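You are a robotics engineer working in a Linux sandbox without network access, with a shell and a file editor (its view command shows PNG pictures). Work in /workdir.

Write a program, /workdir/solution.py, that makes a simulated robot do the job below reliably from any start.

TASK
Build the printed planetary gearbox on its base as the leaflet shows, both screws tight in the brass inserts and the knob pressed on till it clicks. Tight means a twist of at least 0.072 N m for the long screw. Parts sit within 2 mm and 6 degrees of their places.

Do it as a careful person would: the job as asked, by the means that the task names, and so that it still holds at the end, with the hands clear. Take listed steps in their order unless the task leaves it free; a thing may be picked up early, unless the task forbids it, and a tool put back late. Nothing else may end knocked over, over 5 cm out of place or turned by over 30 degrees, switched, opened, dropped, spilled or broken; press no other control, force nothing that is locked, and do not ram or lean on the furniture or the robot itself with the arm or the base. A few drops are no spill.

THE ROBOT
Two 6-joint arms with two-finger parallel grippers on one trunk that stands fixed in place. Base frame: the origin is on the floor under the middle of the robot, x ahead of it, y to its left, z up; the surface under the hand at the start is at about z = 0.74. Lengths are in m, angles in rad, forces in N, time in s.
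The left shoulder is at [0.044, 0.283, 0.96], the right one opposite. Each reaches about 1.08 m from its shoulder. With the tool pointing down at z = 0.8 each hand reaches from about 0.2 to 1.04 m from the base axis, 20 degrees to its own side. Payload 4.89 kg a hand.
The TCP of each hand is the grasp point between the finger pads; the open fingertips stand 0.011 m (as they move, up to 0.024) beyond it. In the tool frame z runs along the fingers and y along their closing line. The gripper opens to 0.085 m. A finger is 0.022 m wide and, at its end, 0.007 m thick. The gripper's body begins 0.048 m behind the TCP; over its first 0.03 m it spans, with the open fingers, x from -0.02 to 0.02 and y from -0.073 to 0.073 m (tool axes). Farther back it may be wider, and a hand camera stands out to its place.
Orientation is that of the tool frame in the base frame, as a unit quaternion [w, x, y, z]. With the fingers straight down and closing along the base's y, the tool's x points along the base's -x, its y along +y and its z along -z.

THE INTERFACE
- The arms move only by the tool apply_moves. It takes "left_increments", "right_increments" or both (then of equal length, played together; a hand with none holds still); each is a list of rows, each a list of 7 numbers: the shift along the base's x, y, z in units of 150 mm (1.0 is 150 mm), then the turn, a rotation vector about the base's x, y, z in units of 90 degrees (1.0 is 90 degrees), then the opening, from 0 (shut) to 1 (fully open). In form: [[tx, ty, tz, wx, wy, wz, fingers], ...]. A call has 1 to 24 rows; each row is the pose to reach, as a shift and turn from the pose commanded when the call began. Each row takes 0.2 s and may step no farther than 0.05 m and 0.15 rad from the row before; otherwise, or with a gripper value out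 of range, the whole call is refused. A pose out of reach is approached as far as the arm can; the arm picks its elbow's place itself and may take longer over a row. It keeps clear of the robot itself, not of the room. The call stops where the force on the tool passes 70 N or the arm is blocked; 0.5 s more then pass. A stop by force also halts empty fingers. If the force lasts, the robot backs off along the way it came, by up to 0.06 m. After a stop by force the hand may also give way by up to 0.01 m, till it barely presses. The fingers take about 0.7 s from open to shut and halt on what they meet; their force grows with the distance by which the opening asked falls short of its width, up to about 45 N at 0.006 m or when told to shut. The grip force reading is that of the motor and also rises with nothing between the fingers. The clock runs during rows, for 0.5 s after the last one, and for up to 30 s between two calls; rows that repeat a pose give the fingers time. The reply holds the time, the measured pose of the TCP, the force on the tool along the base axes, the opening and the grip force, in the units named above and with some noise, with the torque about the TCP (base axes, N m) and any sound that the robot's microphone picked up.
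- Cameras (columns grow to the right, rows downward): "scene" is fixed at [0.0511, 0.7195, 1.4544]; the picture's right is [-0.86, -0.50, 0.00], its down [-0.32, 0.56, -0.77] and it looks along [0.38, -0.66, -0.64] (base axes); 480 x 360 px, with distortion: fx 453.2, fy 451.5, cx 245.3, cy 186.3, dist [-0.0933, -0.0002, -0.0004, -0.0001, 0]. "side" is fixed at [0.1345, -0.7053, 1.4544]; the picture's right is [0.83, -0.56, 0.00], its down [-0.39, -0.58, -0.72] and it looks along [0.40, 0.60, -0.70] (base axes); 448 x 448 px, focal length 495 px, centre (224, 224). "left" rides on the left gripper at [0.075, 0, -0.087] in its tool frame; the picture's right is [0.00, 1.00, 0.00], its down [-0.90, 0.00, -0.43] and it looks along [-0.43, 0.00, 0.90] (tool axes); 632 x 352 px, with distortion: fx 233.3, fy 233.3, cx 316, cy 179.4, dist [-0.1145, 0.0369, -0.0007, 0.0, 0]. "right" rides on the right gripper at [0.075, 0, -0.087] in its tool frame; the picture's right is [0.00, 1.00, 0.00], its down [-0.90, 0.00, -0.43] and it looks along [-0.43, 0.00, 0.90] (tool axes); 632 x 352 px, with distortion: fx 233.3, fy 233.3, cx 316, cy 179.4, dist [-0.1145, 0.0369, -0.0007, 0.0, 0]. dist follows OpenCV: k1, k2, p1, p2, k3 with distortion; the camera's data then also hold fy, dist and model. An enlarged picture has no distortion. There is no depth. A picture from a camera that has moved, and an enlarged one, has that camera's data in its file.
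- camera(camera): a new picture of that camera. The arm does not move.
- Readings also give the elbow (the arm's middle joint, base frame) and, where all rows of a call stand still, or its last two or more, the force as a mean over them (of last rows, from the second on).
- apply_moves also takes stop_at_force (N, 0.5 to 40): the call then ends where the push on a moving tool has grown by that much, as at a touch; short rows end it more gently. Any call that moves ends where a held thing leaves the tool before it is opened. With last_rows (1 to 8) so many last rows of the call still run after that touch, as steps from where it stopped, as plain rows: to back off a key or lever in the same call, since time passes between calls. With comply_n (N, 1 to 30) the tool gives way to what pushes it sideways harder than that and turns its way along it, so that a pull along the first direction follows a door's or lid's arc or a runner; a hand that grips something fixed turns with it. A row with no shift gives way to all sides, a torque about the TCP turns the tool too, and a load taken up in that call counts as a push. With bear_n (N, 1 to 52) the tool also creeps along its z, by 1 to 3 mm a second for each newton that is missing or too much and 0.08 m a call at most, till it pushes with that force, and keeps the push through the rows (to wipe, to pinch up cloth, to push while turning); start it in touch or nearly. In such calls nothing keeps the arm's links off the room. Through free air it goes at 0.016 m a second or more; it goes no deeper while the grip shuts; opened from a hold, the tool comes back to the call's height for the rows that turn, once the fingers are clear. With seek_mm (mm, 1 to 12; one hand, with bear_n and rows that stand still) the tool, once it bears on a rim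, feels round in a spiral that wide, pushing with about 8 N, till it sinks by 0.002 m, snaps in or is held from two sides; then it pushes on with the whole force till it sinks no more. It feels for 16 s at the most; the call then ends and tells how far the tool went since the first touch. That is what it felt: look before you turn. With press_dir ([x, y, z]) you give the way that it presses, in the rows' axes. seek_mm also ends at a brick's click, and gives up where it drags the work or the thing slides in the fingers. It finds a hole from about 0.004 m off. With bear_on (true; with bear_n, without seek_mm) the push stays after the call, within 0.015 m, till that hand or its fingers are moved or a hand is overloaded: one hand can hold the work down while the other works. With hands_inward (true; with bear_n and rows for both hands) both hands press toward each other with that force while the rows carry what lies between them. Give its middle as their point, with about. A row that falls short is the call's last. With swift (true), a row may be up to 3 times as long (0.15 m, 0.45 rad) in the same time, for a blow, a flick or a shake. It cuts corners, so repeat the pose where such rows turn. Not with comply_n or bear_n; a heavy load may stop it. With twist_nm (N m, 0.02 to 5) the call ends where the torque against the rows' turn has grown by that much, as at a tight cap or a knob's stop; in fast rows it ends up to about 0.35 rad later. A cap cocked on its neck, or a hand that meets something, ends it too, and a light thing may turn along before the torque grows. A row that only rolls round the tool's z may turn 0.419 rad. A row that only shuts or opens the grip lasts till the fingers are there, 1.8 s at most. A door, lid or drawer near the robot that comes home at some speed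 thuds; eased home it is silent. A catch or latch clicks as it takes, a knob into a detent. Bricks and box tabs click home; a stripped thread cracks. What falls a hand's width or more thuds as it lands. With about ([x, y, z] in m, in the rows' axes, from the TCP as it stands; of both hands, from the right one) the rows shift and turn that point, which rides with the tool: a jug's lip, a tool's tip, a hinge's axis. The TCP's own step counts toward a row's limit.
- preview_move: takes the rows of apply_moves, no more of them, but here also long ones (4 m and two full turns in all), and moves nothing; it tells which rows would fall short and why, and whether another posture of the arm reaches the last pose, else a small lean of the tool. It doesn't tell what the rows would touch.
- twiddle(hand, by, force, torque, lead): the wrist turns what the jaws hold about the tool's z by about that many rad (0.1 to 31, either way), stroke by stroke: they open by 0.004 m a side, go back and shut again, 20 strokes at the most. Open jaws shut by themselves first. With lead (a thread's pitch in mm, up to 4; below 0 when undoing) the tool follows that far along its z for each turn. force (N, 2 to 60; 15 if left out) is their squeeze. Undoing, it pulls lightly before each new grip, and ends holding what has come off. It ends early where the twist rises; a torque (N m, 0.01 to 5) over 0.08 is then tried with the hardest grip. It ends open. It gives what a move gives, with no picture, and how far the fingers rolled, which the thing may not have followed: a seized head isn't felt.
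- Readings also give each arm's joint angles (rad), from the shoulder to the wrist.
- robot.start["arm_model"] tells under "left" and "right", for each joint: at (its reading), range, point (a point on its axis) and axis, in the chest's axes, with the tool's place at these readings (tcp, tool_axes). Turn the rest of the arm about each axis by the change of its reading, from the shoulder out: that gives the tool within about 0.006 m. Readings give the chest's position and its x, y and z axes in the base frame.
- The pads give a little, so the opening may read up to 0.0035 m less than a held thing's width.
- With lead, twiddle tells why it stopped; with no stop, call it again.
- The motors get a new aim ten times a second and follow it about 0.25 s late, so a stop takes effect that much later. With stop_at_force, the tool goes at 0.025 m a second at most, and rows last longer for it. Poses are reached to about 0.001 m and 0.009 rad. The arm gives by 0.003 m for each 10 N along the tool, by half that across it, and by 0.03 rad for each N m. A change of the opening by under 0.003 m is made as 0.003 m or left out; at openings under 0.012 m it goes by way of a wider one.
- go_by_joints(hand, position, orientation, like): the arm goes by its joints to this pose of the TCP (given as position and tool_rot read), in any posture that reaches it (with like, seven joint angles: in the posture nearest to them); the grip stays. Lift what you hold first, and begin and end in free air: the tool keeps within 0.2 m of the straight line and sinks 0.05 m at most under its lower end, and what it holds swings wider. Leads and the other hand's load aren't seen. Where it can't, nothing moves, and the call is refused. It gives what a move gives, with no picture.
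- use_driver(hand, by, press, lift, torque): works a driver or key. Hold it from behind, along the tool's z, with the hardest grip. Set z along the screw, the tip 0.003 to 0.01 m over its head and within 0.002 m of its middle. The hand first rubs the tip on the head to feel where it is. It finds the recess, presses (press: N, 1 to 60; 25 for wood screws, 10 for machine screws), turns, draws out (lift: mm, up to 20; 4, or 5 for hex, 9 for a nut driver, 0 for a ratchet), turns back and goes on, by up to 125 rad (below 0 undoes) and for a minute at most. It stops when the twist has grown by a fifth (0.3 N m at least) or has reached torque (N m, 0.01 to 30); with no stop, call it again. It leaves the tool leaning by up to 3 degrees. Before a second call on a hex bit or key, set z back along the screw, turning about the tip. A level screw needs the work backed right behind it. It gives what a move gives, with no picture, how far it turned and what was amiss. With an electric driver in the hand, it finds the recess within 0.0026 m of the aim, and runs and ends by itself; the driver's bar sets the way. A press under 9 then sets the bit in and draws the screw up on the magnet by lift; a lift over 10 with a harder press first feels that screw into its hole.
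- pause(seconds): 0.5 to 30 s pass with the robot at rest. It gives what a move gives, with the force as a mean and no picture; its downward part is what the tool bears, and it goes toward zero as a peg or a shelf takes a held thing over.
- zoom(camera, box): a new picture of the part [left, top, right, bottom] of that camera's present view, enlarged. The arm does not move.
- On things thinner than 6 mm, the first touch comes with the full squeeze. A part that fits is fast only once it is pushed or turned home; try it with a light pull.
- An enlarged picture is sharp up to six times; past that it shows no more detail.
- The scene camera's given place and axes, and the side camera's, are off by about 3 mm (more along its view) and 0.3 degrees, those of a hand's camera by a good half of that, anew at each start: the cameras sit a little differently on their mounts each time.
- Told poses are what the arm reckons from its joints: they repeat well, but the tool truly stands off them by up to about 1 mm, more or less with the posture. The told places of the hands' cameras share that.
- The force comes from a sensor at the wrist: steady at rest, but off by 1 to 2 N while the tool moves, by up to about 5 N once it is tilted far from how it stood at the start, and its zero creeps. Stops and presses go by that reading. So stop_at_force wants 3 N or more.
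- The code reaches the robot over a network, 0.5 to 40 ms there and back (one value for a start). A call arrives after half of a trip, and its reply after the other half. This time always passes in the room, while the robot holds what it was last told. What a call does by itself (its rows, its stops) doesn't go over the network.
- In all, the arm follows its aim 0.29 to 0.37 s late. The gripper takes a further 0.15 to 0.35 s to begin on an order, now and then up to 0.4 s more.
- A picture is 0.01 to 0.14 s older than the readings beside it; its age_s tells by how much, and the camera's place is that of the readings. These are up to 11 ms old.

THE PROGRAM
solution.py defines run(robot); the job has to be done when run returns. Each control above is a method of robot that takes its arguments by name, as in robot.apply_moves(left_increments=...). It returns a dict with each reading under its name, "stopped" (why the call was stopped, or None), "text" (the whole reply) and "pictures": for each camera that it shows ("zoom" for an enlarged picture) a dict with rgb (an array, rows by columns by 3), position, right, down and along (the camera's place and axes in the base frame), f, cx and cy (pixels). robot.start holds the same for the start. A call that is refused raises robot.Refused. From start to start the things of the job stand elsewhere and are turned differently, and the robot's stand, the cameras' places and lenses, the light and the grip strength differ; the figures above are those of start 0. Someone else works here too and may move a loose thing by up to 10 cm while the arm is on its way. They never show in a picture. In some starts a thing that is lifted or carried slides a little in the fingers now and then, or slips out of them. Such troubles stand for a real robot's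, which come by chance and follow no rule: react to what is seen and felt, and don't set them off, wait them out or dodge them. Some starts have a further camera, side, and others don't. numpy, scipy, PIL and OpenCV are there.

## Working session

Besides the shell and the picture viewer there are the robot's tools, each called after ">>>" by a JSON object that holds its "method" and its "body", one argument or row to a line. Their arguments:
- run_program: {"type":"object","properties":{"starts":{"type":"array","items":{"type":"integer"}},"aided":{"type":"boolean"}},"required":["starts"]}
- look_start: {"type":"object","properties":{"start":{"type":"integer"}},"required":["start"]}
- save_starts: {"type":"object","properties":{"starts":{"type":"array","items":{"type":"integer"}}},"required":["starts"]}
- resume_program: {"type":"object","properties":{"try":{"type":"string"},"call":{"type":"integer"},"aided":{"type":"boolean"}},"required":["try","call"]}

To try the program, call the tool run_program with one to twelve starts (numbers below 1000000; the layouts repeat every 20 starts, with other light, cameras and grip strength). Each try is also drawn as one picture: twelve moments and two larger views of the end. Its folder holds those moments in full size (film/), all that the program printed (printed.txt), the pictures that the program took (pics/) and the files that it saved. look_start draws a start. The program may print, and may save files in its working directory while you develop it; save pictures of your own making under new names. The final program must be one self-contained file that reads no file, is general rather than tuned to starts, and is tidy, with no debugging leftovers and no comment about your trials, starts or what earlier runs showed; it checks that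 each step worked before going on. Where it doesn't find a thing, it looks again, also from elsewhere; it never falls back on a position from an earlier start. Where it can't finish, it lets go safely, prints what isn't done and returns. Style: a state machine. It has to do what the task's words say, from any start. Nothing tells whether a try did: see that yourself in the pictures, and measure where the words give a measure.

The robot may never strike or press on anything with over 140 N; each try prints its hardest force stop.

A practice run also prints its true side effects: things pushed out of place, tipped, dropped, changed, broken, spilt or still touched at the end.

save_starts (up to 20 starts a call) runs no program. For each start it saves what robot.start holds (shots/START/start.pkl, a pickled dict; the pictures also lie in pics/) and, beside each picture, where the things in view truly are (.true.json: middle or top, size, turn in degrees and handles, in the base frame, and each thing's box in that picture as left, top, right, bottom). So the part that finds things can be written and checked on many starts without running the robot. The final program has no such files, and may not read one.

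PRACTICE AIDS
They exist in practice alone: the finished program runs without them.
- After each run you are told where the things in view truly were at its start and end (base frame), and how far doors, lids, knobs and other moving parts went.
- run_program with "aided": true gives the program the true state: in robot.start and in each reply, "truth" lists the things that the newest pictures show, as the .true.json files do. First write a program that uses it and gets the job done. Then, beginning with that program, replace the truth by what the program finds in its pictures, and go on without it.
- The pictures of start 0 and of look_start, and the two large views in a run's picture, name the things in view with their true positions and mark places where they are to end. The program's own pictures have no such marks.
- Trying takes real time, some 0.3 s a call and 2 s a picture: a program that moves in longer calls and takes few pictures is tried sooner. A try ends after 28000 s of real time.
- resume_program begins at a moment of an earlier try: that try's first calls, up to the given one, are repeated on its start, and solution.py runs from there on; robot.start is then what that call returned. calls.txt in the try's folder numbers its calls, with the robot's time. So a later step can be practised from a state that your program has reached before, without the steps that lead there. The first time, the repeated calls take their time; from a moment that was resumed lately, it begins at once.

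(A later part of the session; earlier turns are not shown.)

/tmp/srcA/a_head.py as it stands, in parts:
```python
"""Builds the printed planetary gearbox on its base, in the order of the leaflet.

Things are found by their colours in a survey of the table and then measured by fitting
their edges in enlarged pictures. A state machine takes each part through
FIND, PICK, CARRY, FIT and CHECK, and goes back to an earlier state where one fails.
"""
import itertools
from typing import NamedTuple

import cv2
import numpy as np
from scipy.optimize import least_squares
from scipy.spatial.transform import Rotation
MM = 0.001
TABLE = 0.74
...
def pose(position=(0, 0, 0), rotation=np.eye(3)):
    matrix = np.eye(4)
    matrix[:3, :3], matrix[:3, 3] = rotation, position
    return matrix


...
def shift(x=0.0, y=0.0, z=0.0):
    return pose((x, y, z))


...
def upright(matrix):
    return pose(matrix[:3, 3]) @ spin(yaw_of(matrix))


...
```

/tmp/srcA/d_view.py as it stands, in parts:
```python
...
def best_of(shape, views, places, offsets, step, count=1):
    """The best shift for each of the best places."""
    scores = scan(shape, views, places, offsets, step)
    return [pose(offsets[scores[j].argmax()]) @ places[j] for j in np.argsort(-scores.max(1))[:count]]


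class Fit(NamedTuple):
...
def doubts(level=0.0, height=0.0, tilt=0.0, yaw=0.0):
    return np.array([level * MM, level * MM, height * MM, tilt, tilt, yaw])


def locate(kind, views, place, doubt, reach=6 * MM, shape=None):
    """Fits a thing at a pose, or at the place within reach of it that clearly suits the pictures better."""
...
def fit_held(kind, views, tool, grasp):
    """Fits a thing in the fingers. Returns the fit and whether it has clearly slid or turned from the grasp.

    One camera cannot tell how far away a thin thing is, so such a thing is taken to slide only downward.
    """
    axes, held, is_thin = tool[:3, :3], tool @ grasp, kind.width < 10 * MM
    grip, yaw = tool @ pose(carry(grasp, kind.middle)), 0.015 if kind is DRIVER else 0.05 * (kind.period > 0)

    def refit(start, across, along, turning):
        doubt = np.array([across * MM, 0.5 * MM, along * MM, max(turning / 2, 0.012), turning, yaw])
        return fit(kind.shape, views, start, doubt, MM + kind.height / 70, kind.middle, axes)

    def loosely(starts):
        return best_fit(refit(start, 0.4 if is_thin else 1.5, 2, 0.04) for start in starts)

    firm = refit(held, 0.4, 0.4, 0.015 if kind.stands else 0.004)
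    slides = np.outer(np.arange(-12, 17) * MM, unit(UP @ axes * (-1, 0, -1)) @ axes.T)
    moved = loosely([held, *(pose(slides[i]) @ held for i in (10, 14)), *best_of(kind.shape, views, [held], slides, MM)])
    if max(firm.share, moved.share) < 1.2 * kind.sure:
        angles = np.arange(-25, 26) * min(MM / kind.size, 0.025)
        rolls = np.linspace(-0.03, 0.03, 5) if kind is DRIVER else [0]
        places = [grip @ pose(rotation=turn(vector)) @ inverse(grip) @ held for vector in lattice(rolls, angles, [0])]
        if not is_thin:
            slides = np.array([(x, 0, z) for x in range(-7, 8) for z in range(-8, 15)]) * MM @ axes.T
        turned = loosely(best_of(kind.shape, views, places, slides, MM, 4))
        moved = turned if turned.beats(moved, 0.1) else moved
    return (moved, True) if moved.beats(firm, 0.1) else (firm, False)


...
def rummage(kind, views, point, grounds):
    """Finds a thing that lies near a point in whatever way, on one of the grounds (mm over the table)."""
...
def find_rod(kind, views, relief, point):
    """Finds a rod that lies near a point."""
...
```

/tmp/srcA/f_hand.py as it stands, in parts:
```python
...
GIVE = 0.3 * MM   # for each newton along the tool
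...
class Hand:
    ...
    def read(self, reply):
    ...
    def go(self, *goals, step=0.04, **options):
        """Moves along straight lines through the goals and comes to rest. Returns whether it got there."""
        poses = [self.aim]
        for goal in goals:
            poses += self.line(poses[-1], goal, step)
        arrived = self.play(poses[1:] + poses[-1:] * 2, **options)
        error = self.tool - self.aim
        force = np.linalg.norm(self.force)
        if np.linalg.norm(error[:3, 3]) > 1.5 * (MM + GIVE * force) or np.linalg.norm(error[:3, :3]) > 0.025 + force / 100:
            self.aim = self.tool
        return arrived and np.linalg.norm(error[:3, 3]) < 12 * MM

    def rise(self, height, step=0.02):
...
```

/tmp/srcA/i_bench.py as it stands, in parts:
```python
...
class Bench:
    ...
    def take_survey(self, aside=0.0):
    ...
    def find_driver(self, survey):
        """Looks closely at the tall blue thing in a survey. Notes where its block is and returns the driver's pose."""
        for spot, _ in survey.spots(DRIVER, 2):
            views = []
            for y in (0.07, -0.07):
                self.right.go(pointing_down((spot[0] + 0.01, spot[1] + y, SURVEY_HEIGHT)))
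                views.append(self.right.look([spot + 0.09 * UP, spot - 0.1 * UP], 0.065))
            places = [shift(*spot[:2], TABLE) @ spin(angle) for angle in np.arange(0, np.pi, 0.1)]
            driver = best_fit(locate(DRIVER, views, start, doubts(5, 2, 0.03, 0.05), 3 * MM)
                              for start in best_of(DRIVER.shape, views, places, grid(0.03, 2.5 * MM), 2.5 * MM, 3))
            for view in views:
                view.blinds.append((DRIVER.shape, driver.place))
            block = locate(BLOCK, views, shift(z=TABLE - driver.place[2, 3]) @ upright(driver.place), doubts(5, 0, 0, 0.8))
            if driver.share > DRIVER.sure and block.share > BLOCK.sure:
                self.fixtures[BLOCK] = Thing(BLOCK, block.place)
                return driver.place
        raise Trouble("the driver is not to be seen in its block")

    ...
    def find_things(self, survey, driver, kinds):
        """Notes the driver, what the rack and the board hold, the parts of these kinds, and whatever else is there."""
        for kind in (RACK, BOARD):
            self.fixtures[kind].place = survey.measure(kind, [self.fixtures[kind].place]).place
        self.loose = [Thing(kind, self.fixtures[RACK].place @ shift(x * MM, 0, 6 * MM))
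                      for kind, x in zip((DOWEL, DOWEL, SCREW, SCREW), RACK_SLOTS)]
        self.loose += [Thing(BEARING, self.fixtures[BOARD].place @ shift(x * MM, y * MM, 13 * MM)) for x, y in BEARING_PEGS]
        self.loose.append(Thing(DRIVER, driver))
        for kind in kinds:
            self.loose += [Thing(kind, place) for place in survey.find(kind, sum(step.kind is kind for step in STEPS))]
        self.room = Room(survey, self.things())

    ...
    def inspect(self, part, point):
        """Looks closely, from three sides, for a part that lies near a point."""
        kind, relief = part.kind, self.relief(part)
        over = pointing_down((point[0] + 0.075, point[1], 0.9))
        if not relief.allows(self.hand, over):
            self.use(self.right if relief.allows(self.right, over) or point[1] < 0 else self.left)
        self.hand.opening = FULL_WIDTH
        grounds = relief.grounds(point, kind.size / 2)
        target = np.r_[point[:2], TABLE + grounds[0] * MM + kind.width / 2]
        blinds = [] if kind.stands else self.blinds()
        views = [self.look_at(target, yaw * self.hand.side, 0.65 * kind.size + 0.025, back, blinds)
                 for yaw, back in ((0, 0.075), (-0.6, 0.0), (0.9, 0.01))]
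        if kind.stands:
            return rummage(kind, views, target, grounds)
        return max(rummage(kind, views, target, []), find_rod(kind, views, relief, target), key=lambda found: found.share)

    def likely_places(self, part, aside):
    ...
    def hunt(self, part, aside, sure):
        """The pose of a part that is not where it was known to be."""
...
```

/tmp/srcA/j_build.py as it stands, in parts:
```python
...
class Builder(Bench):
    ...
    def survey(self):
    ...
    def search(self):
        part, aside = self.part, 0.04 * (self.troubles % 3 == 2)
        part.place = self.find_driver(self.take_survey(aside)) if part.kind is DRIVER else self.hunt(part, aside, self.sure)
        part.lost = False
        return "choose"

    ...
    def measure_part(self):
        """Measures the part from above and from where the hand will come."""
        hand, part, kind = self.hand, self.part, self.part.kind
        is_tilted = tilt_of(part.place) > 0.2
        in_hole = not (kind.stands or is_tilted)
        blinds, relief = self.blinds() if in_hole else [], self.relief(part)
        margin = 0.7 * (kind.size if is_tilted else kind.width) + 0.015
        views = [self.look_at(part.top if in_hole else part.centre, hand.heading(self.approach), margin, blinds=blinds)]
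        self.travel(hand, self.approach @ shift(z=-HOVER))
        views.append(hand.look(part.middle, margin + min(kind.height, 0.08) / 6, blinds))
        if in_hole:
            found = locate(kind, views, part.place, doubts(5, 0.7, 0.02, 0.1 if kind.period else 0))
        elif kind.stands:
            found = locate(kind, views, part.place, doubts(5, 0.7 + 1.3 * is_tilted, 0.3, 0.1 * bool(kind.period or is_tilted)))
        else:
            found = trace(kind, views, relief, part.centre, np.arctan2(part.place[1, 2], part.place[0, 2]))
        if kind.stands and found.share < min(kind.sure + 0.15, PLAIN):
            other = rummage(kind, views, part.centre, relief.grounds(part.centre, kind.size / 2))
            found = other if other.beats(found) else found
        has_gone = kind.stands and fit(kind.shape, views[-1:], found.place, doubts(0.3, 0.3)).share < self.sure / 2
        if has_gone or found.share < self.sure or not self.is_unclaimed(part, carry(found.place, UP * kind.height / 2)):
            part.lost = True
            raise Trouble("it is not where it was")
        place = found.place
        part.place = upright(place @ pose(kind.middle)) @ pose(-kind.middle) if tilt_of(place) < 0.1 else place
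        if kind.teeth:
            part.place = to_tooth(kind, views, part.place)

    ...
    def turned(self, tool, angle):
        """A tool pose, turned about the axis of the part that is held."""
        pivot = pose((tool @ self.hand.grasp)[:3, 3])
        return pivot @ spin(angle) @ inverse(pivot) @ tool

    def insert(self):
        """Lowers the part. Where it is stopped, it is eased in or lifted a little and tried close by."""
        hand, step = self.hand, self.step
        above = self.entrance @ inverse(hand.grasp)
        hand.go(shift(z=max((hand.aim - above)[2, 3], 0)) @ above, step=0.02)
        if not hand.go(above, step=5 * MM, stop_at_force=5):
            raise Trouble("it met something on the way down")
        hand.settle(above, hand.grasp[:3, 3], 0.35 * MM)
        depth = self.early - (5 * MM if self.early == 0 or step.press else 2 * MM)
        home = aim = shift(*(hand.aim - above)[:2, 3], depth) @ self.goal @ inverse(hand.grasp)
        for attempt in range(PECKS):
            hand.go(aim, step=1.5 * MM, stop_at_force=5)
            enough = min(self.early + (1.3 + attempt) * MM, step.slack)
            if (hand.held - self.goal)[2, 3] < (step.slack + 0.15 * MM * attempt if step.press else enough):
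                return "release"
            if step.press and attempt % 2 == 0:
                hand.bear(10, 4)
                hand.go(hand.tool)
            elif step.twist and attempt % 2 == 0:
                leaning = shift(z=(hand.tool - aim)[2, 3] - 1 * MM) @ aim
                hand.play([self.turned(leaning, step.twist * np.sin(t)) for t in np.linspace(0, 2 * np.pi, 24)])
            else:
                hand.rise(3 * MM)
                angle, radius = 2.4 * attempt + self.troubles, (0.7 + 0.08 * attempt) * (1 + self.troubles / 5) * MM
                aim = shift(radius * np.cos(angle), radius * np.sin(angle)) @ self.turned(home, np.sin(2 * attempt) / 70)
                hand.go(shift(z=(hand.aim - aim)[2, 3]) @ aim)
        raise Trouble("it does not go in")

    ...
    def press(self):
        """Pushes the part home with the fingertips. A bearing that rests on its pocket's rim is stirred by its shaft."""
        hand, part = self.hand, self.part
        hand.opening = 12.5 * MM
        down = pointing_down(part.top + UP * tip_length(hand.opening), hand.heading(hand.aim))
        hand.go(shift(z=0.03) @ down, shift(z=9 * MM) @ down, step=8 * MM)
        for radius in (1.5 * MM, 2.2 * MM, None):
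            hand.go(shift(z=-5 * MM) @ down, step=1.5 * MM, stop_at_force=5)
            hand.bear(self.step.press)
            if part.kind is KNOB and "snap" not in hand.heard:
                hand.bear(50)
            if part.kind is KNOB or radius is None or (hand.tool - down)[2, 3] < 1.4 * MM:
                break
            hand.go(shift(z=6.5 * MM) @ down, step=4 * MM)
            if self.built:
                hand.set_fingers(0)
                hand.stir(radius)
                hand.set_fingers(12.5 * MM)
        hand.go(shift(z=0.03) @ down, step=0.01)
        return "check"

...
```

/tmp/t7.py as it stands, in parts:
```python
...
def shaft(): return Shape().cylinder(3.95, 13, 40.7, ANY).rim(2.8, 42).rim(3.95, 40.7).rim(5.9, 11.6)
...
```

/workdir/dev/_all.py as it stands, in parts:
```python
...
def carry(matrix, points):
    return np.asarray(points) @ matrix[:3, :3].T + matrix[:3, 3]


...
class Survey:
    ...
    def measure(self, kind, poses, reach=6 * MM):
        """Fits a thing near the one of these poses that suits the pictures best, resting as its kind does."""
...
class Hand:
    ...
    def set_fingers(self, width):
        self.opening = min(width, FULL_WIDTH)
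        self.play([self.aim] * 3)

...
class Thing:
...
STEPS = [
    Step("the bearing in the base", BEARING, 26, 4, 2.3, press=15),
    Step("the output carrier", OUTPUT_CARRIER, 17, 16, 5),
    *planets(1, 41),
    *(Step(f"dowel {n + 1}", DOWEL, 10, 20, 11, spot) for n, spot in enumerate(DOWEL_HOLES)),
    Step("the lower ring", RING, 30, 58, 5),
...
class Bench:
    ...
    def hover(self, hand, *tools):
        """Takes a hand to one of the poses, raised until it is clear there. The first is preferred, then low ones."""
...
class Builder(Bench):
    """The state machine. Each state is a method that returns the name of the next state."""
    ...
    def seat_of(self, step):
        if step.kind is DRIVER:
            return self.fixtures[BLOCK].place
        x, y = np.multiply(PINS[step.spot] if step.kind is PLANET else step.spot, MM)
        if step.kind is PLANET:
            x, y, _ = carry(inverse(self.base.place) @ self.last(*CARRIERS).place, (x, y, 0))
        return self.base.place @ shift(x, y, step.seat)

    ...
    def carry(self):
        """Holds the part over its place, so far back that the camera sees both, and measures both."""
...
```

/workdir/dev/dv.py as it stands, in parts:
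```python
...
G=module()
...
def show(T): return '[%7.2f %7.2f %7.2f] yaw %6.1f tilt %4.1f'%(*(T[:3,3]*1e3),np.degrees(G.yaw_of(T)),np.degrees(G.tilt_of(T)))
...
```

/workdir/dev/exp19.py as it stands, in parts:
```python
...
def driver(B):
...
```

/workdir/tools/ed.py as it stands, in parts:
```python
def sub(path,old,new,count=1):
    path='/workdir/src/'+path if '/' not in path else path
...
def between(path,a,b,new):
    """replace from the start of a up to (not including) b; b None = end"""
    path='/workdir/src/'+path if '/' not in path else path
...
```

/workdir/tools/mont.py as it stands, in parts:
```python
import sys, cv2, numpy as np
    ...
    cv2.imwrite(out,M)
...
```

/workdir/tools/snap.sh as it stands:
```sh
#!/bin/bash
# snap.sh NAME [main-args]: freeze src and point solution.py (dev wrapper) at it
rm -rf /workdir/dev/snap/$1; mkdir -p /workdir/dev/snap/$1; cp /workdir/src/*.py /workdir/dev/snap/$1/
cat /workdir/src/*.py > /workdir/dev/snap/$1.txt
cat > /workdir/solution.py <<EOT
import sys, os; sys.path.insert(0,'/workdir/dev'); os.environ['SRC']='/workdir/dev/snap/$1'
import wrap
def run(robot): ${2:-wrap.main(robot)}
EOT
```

```bash
cd /workdir; grep -n -B14 "driver back in its block: it slipped" runs/022_start44/log.txt | cut -c1-230; for r in runs/033*; do echo $r; cat $r/printed.txt | cut -c1-150; done
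```

```text
637-== carry [the screws tightened and the driver back in its block] call 538 t=1063 real 3231 cpu 152
638-== steady [the screws tightened and the driver back in its block] call 538 t=1063 real 3231 cpu 152
639-      #539 apply_moves: stops so far: 2, the hardest at 70 N
640-      #540 apply_moves: stops so far: 2, the hardest at 70 N
641-    measure_stack  #541 [ 413.24 -109.42  739.90] yaw   74.4 tilt  0.0 share 0.62  moved -0.00  0.87 -0.04
642-      #542 apply_moves: stops so far: 2, the hardest at 70 N
643-      go<steady            #542 l [ 376.20  -99.00  778.70] yaw  -15.6 tilt 34.5 err  -0.0   0.1   0.1 F   1.7  -0.0   0.2 w 73.9 
644-      #543 apply_moves: stops so far: 2, the hardest at 70 N
645-      go<steady            #543 l [ 376.40  -99.20  768.40] yaw  -15.6 tilt 34.5 err   0.2  -0.1   4.8 F   1.8   0.1   0.8 w 73.9 STOP
646-      #544 apply_moves: stops so far: 2, the hardest at 70 N
647-      bear<steady          #544 l [ 375.30  -99.80  768.50] yaw  -15.4 tilt 35.0 err  -0.9  -0.7   0.1 F   1.4   1.9  17.6 w 73.3 
648-== drive [the screws tightened and the driver back in its block] call 544 t=1082 real 3325 cpu 152
649-      #545 apply_moves: stops so far: 2, the hardest at 70 N | stopped in row 5 (left hand): the held thing left the tool; the commanded pose is now the measured one
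650-      go<travel            #545 r [ 440.10  -62.30 1060.10] yaw   89.8 tilt  1.3 err  -1.0  -0.1   0.3 F   0.3  -1.3  -1.9 w 44.1 STOP
651:the screws tightened and the driver back in its block: it slipped out of the fingers
runs/033_start116
The gearbox is built.
runs/033_start117
the middle carrier: the fingers did not close on it
the screws tightened and the driver back in its block: the block is not where it was
The gearbox is built.
runs/033_start118
The gearbox is built.
runs/033_start119
The gearbox is built.
runs/033_start120
planet 3 of stage 2: the fingers did not close on it
planet 3 of stage 2: the hand did not get out of the way
The gearbox is built.
runs/033_start121
The gearbox is built.
runs/033_start122
planet 3 of stage 2: it met something on the way down
planet 3 of stage 2: it met something on the way down
planet 3 of stage 2: it met something on the way down
The gearbox is built.
runs/033_start123
planet 3 of stage 2: it does not go in
planet 3 of stage 2: it does not go in
the screws tightened and the driver back in its block: the gearbox is not where it was
The gearbox is built.
```

```bash
cd /workdir; cat dev/drops.py; cat /tmp/fakeall.txt; for s in 80 82 85 87; do grep -h "^END\|DROP\|^dowel" runs/028_start$s/log.txt | cut -c1-120; done
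```

```text
"""practice of the recovery: the part of one step is let fall on purpose on its way"""
import sys,os; sys.path.insert(0,'/workdir/dev')
import wrap as W
from dv import G,np
def main(robot,plan,**kw):
    N=int(os.getcwd().split('start')[-1]); first,drops,last=plan[N]
    drops=dict(drops); carry=G.Builder.carry; survey=G.Builder.survey
    def new_survey(B):
        out=survey(B); B.index=first; return out
    def new_carry(B):
        if B.index in drops:
            f=drops.pop(B.index); h=B.hand
            goal=G.shift(*(B.seat_of(B.step)-h.held)[:2,3]*f)@h.aim
            B.hover(h,goal); print('DROP at',W.show(h.held))
            keep,load=h.opening,h.load; h.load=None; h.set_fingers(h.width+0.008); h.load=load; h.set_fingers(keep)
        return carry(B)
    G.Builder.survey=new_survey; G.Builder.carry=new_carry
    W.main(robot,stop=lambda B,name:B.index>last,**kw)
022_start40 END index 20 calls 490 real 72 cpu 70 mem 274 
022_start41 END index 20 calls 495 real 72 cpu 71 mem 283 
DROP at [ 340.22 -111.65  820.41] yaw  -80.7 tilt  0.2
dowel 1: it slipped out of the fingers
dowel 1: it is not to be seen
dowel 1: it is not to be seen
dowel 2: the fingers met something
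dowel 2: it is not where it was
dowel 2: the fingers met something
dowel 2: it is not where it was
dowel 2: it is not to be seen
dowel 2: the fingers met something
dowel 2: it is not where it was
dowel 2: it is not where it was
dowel 2: it is not to be seen
dowel 2: the hand did not get out of the way
dowel 2: the hand did not get out of the way
dowel 2: the hand did not get out of the way
END index 6 calls 588 real 1800 cpu 301 mem 352 
DROP at [ 398.42 -106.30  820.97] yaw  -89.9 tilt  0.1
dowel 1: it slipped out of the fingers
DROP at [ 381.25 -113.04  816.96] yaw  115.7 tilt 89.9
dowel 2: it slipped out of the fingers
dowel 2: the fingers did not close on it
dowel 2: the fingers met something
dowel 2: the hand does not reach its place
dowel 2: the hand does not reach its place
dowel 2: the hand does not reach its place
dowel 2: the hand does not reach its place
dowel 2: the hand does not reach its place
dowel 2: the hand does not reach its place
END index 6 calls 175 real 792 cpu 149 mem 279 
DROP at [ 432.52   -2.11  820.88] yaw  -91.5 tilt  0.2
dowel 1: it slipped out of the fingers
DROP at [ 461.23  -38.87  827.50] yaw  176.0 tilt 90.8
dowel 2: it slipped out of the fingers
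END index 7 calls 188 real 657 cpu 95 mem 341 
DROP at [ 408.44 -164.60  821.20] yaw  -85.4 tilt  0.0
dowel 1: it slipped out of the fingers
DROP at [ 454.33  -80.60  827.01] yaw  -81.8 tilt 91.3
dowel 2: it slipped out of the fingers
dowel 2: the fingers did not close on it
END index 7 calls 221 real 892 cpu 145 mem 355 
```

```bash
cd /workdir; python3 - <<'E'
import sys; sys.path.insert(0,'tools')
from ed import *
between('src/a_head.py','"""Builds the printed','import itertools','''"""Builds the printed planetary gearbox on its base, in the order of the leaflet.

Things are found by their colours in a survey of the table and then measured by fitting
their edges in enlarged pictures. A state machine (Builder) takes each part through

    choose -> pick -> carry -> insert -> release -> (press) -> check -> advance

With the driver in the hand, carry leads to steady and drive until both screws are tight.
A state that fails leads to recover, and from there to search, to set_down or to a new try.
After too many failures in one step, give_up puts down what is held, and report says what is left.
"""
''')
sub('src/d_view.py','''    moved = loosely([held, *(pose(slides[i]) @ held for i in (10, 14)), *best_of(kind.shape, views, [held], slides, MM)])
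''','''    nudged = [pose(slides[i]) @ held for i in (10, 14)]
    moved = loosely([held, *nudged, *best_of(kind.shape, views, [held], slides, MM)])
''')
sub('src/f_hand.py','''        error = self.tool - self.aim
        force = np.linalg.norm(self.force)
        if np.linalg.norm(error[:3, 3]) > 1.5 * (MM + GIVE * force) or np.linalg.norm(error[:3, :3]) > 0.025 + force / 100:
            self.aim = self.tool
        return arrived and np.linalg.norm(error[:3, 3]) < 12 * MM
''','''        error = self.tool - self.aim
        distance, angle, force = map(np.linalg.norm, (error[:3, 3], error[:3, :3], self.force))
        if distance > 1.5 * (MM + GIVE * force) or angle > 0.025 + force / 100:
            self.aim = self.tool
        return arrived and distance < 12 * MM
''')
sub('src/i_bench.py','''            block = locate(BLOCK, views, shift(z=TABLE - driver.place[2, 3]) @ upright(driver.place), doubts(5, 0, 0, 0.8))
''','''            foot = shift(z=TABLE - driver.place[2, 3]) @ upright(driver.place)
            block = locate(BLOCK, views, foot, doubts(5, 0, 0, 0.8))
''')
sub('src/i_bench.py','''        for kind in (RACK, BOARD):
            self.fixtures[kind].place = survey.measure(kind, [self.fixtures[kind].place]).place
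        self.loose = [Thing(kind, self.fixtures[RACK].place @ shift(x * MM, 0, 6 * MM))
                      for kind, x in zip((DOWEL, DOWEL, SCREW, SCREW), RACK_SLOTS)]
        self.loose += [Thing(BEARING, self.fixtures[BOARD].place @ shift(x * MM, y * MM, 13 * MM)) for x, y in BEARING_PEGS]
''','''        rack, board = self.fixtures[RACK], self.fixtures[BOARD]
        for stand in (rack, board):
            stand.place = survey.measure(stand.kind, [stand.place]).place
        self.loose = [Thing(kind, rack.place @ shift(x * MM, 0, 6 * MM))
                      for kind, x in zip((DOWEL, DOWEL, SCREW, SCREW), RACK_SLOTS)]
        self.loose += [Thing(BEARING, board.place @ shift(x * MM, y * MM, 13 * MM)) for x, y in BEARING_PEGS]
''')
sub('src/i_bench.py','''        return max(rummage(kind, views, target, []), find_rod(kind, views, relief, target), key=lambda found: found.share)
''','''        standing, lying = rummage(kind, views, target, []), find_rod(kind, views, relief, target)
        return standing if standing.share >= lying.share else lying
''')
sub('src/j_build.py','''        part.place = self.find_driver(self.take_survey(aside)) if part.kind is DRIVER else self.hunt(part, aside, self.sure)
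''','''        if part.kind is DRIVER:
            part.place = self.find_driver(self.take_survey(aside))
        else:
            part.place = self.hunt(part, aside, self.sure)
''')
sub('src/j_build.py','''            found = locate(kind, views, part.place, doubts(5, 0.7 + 1.3 * is_tilted, 0.3, 0.1 * bool(kind.period or is_tilted)))
''','''            doubt = doubts(5, 2, 0.3, 0.1) if is_tilted else doubts(5, 0.7, 0.3, 0.1 if kind.period else 0)
            found = locate(kind, views, part.place, doubt)
''')
sub('src/j_build.py','''                aim = shift(radius * np.cos(angle), radius * np.sin(angle)) @ self.turned(home, np.sin(2 * attempt) / 70)
''','''                aside = shift(radius * np.cos(angle), radius * np.sin(angle))
                aim = aside @ self.turned(home, np.sin(2 * attempt) / 70)
''')
sub('src/j_build.py','''"""Pushes the part home with the fingertips. A bearing that rests on its pocket's rim is stirred by its shaft."""''','''"""Pushes the part home with the fingertips. A bearing stuck on its pocket's rim is stirred by its shaft."""''')
E
awk 'length>120{print FILENAME": "FNR": "length}' src/*.py; cat src/*.py > /tmp/all.py; python3 - <<'E'
import ast,re,collections
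s=open('/tmp/all.py').read(); t=ast.parse(s)
names=collections.Counter(re.findall(r'[A-Za-z_]\w*',s))
for n in ast.walk(t):
    if isinstance(n,(ast.FunctionDef,ast.ClassDef)) and names[n.name]<2: print('unused',n.name)
    if isinstance(n,ast.Name) and isinstance(n.ctx,ast.Store) and names[n.id]<2: print('unused var',n.id)
    if isinstance(n,ast.Attribute) and isinstance(n.ctx,ast.Store) and names[n.attr]<2: print('unused attr',n.attr)
E
cat /tmp/fakeall.txt
```

```text
022_start40 END index 20 calls 490 real 72 cpu 70 mem 274 
022_start41 END index 20 calls 495 real 72 cpu 71 mem 283 
```

```bash
cd /workdir; cat > dev/drops2.py <<'E'
"""practice of the recovery on a short list of steps: parts are let fall on purpose on their way"""
import sys,os; sys.path.insert(0,'/workdir/dev')
import wrap as W
from dv import G,np
def main(robot,plan,**kw):
    N=int(os.getcwd().split('start')[-1]); keep,drops=plan[N]
    steps=[G.STEPS[i] for i in keep]; drops={keep.index(i):f for i,f in drops.items()}
    full=list(G.STEPS); survey=G.Builder.survey; carry=G.Builder.carry
    def new_survey(B):
        G.STEPS[:]=full; out=survey(B); G.STEPS[:]=steps; return out
    def new_carry(B):
        if B.index in drops:
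            f=drops.pop(B.index); h=B.hand
            goal=G.shift(*(B.seat_of(B.step)-h.held)[:2,3]*f)@h.aim
            B.hover(h,goal); print('DROP at',W.show(h.held))
            keep,load=h.opening,h.load; h.load=None; h.set_fingers(h.width+0.008); h.load=load; h.set_fingers(keep)
        return carry(B)
    G.Builder.survey=new_survey; G.Builder.carry=new_carry
    W.main(robot,**kw)
E
tools/snap.sh 036; cat > solution.py <<'E'
import sys, os; sys.path.insert(0,'/workdir/dev'); os.environ['SRC']='/workdir/dev/snap/036'
import drops2
A=[5,6,7,12,14,16,17]
PLAN={137:(A,{7:0.0,16:0.0,17:0.6}),138:(A,{12:0.5,16:0.3,17:0.9}),139:(A,{7:0.8,16:0.5,17:0.1}),
      140:(A,{6:0.05,12:0.9,16:0.8}),141:(A,{6:0.8,14:0.7,17:0.4}),142:(A,{5:0.2,14:0.0,17:1.0})}
def run(robot): drops2.main(robot,PLAN,limit=2400)
E
SRC=/workdir/dev/snap/036 python3 dev/fake.py 022_start43 fresh | tail -1; sleep 420; cat /tmp/fakeall.txt
```

```text
END index 20 calls 505 real 119 cpu 74 mem 277 
022_start40 END index 20 calls 490 real 72 cpu 70 mem 274 
022_start41 END index 20 calls 495 real 72 cpu 71 mem 283 
022_start42 END index 20 calls 491 real 63 cpu 62 mem 280 
022_start43 END index 20 calls 505 real 85 cpu 77 mem 281 
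022_start44 END index 20 calls 490 real 103 cpu 68 mem 281 
022_start45 END index 20 calls 497 real 120 cpu 90 mem 288 
018_start6 END index 20 calls 491 real 69 cpu 63 mem 280 
018_start7 END index 20 calls 491 real 60 cpu 59 mem 279 
022_start48 END index 20 calls 492 real 67 cpu 66 mem 279 
023_start69 END index 20 calls 499 real 78 cpu 77 mem 282 
023_start70 END index 20 calls 498 real 65 cpu 63 mem 277 
022_start51 END index 20 calls 494 real 62 cpu 61 mem 279 
023_start72 END index 20 calls 491 real 63 cpu 62 mem 277 
023_start73 END index 20 calls 492 real 53 cpu 52 mem 280 
023_start74 END index 20 calls 492 real 69 cpu 67 mem 281 
023_start75 END index 20 calls 490 real 58 cpu 57 mem 283 
023_start76 END index 20 calls 498 real 67 cpu 65 mem 279 
023_start77 END index 20 calls 497 real 65 cpu 63 mem 278 
```

```bash
cd /workdir; cat solution.py; cat /tmp/fakeall.txt | tail -30; ls runs | tail -20; cat dev/drops2.py
```

```text
import sys, os; sys.path.insert(0,'/workdir/dev'); os.environ['SRC']='/workdir/dev/snap/036'
import drops2
A=[5,6,7,12,14,16,17]
PLAN={137:(A,{7:0.0,16:0.0,17:0.6}),138:(A,{12:0.5,16:0.3,17:0.9}),139:(A,{7:0.8,16:0.5,17:0.1}),
      140:(A,{6:0.05,12:0.9,16:0.8}),141:(A,{6:0.8,14:0.7,17:0.4}),142:(A,{5:0.2,14:0.0,17:1.0})}
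def run(robot): drops2.main(robot,PLAN,limit=2400)
022_start40 END index 20 calls 490 real 72 cpu 70 mem 274 
022_start41 END index 20 calls 495 real 72 cpu 71 mem 283 
022_start42 END index 20 calls 491 real 63 cpu 62 mem 280 
022_start43 END index 20 calls 505 real 85 cpu 77 mem 281 
022_start44 END index 20 calls 490 real 103 cpu 68 mem 281 
022_start45 END index 20 calls 497 real 120 cpu 90 mem 288 
018_start6 END index 20 calls 491 real 69 cpu 63 mem 280 
018_start7 END index 20 calls 491 real 60 cpu 59 mem 279 
022_start48 END index 20 calls 492 real 67 cpu 66 mem 279 
023_start69 END index 20 calls 499 real 78 cpu 77 mem 282 
023_start70 END index 20 calls 498 real 65 cpu 63 mem 277 
022_start51 END index 20 calls 494 real 62 cpu 61 mem 279 
023_start72 END index 20 calls 491 real 63 cpu 62 mem 277 
023_start73 END index 20 calls 492 real 53 cpu 52 mem 280 
023_start74 END index 20 calls 492 real 69 cpu 67 mem 281 
023_start75 END index 20 calls 490 real 58 cpu 57 mem 283 
023_start76 END index 20 calls 498 real 67 cpu 65 mem 279 
023_start77 END index 20 calls 497 real 65 cpu 63 mem 278 
033_start119
033_start120
033_start121
033_start122
033_start123
034_start130
034_start131
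034_start132
034_start133
034_start134
034_start135
034_start136
034_start143
035_start130
035_start131
035_start132
035_start133
035_start134
035_start135
035_start136
"""practice of the recovery on a short list of steps: parts are let fall on purpose on their way"""
import sys,os; sys.path.insert(0,'/workdir/dev')
import wrap as W
from dv import G,np
def main(robot,plan,**kw):
    N=int(os.getcwd().split('start')[-1]); keep,drops=plan[N]
    steps=[G.STEPS[i] for i in keep]; drops={keep.index(i):f for i,f in drops.items()}
    full=list(G.STEPS); survey=G.Builder.survey; carry=G.Builder.carry
    def new_survey(B):
        G.STEPS[:]=full; out=survey(B); G.STEPS[:]=steps; return out
    def new_carry(B):
        if B.index in drops:
            f=drops.pop(B.index); h=B.hand
            goal=G.shift(*(B.seat_of(B.step)-h.held)[:2,3]*f)@h.aim
            B.hover(h,goal); print('DROP at',W.show(h.held))
            keep,load=h.opening,h.load; h.load=None; h.set_fingers(h.width+0.008); h.load=load; h.set_fingers(keep)
        return carry(B)
    G.Builder.survey=new_survey; G.Builder.carry=new_carry
    W.main(robot,**kw)
```

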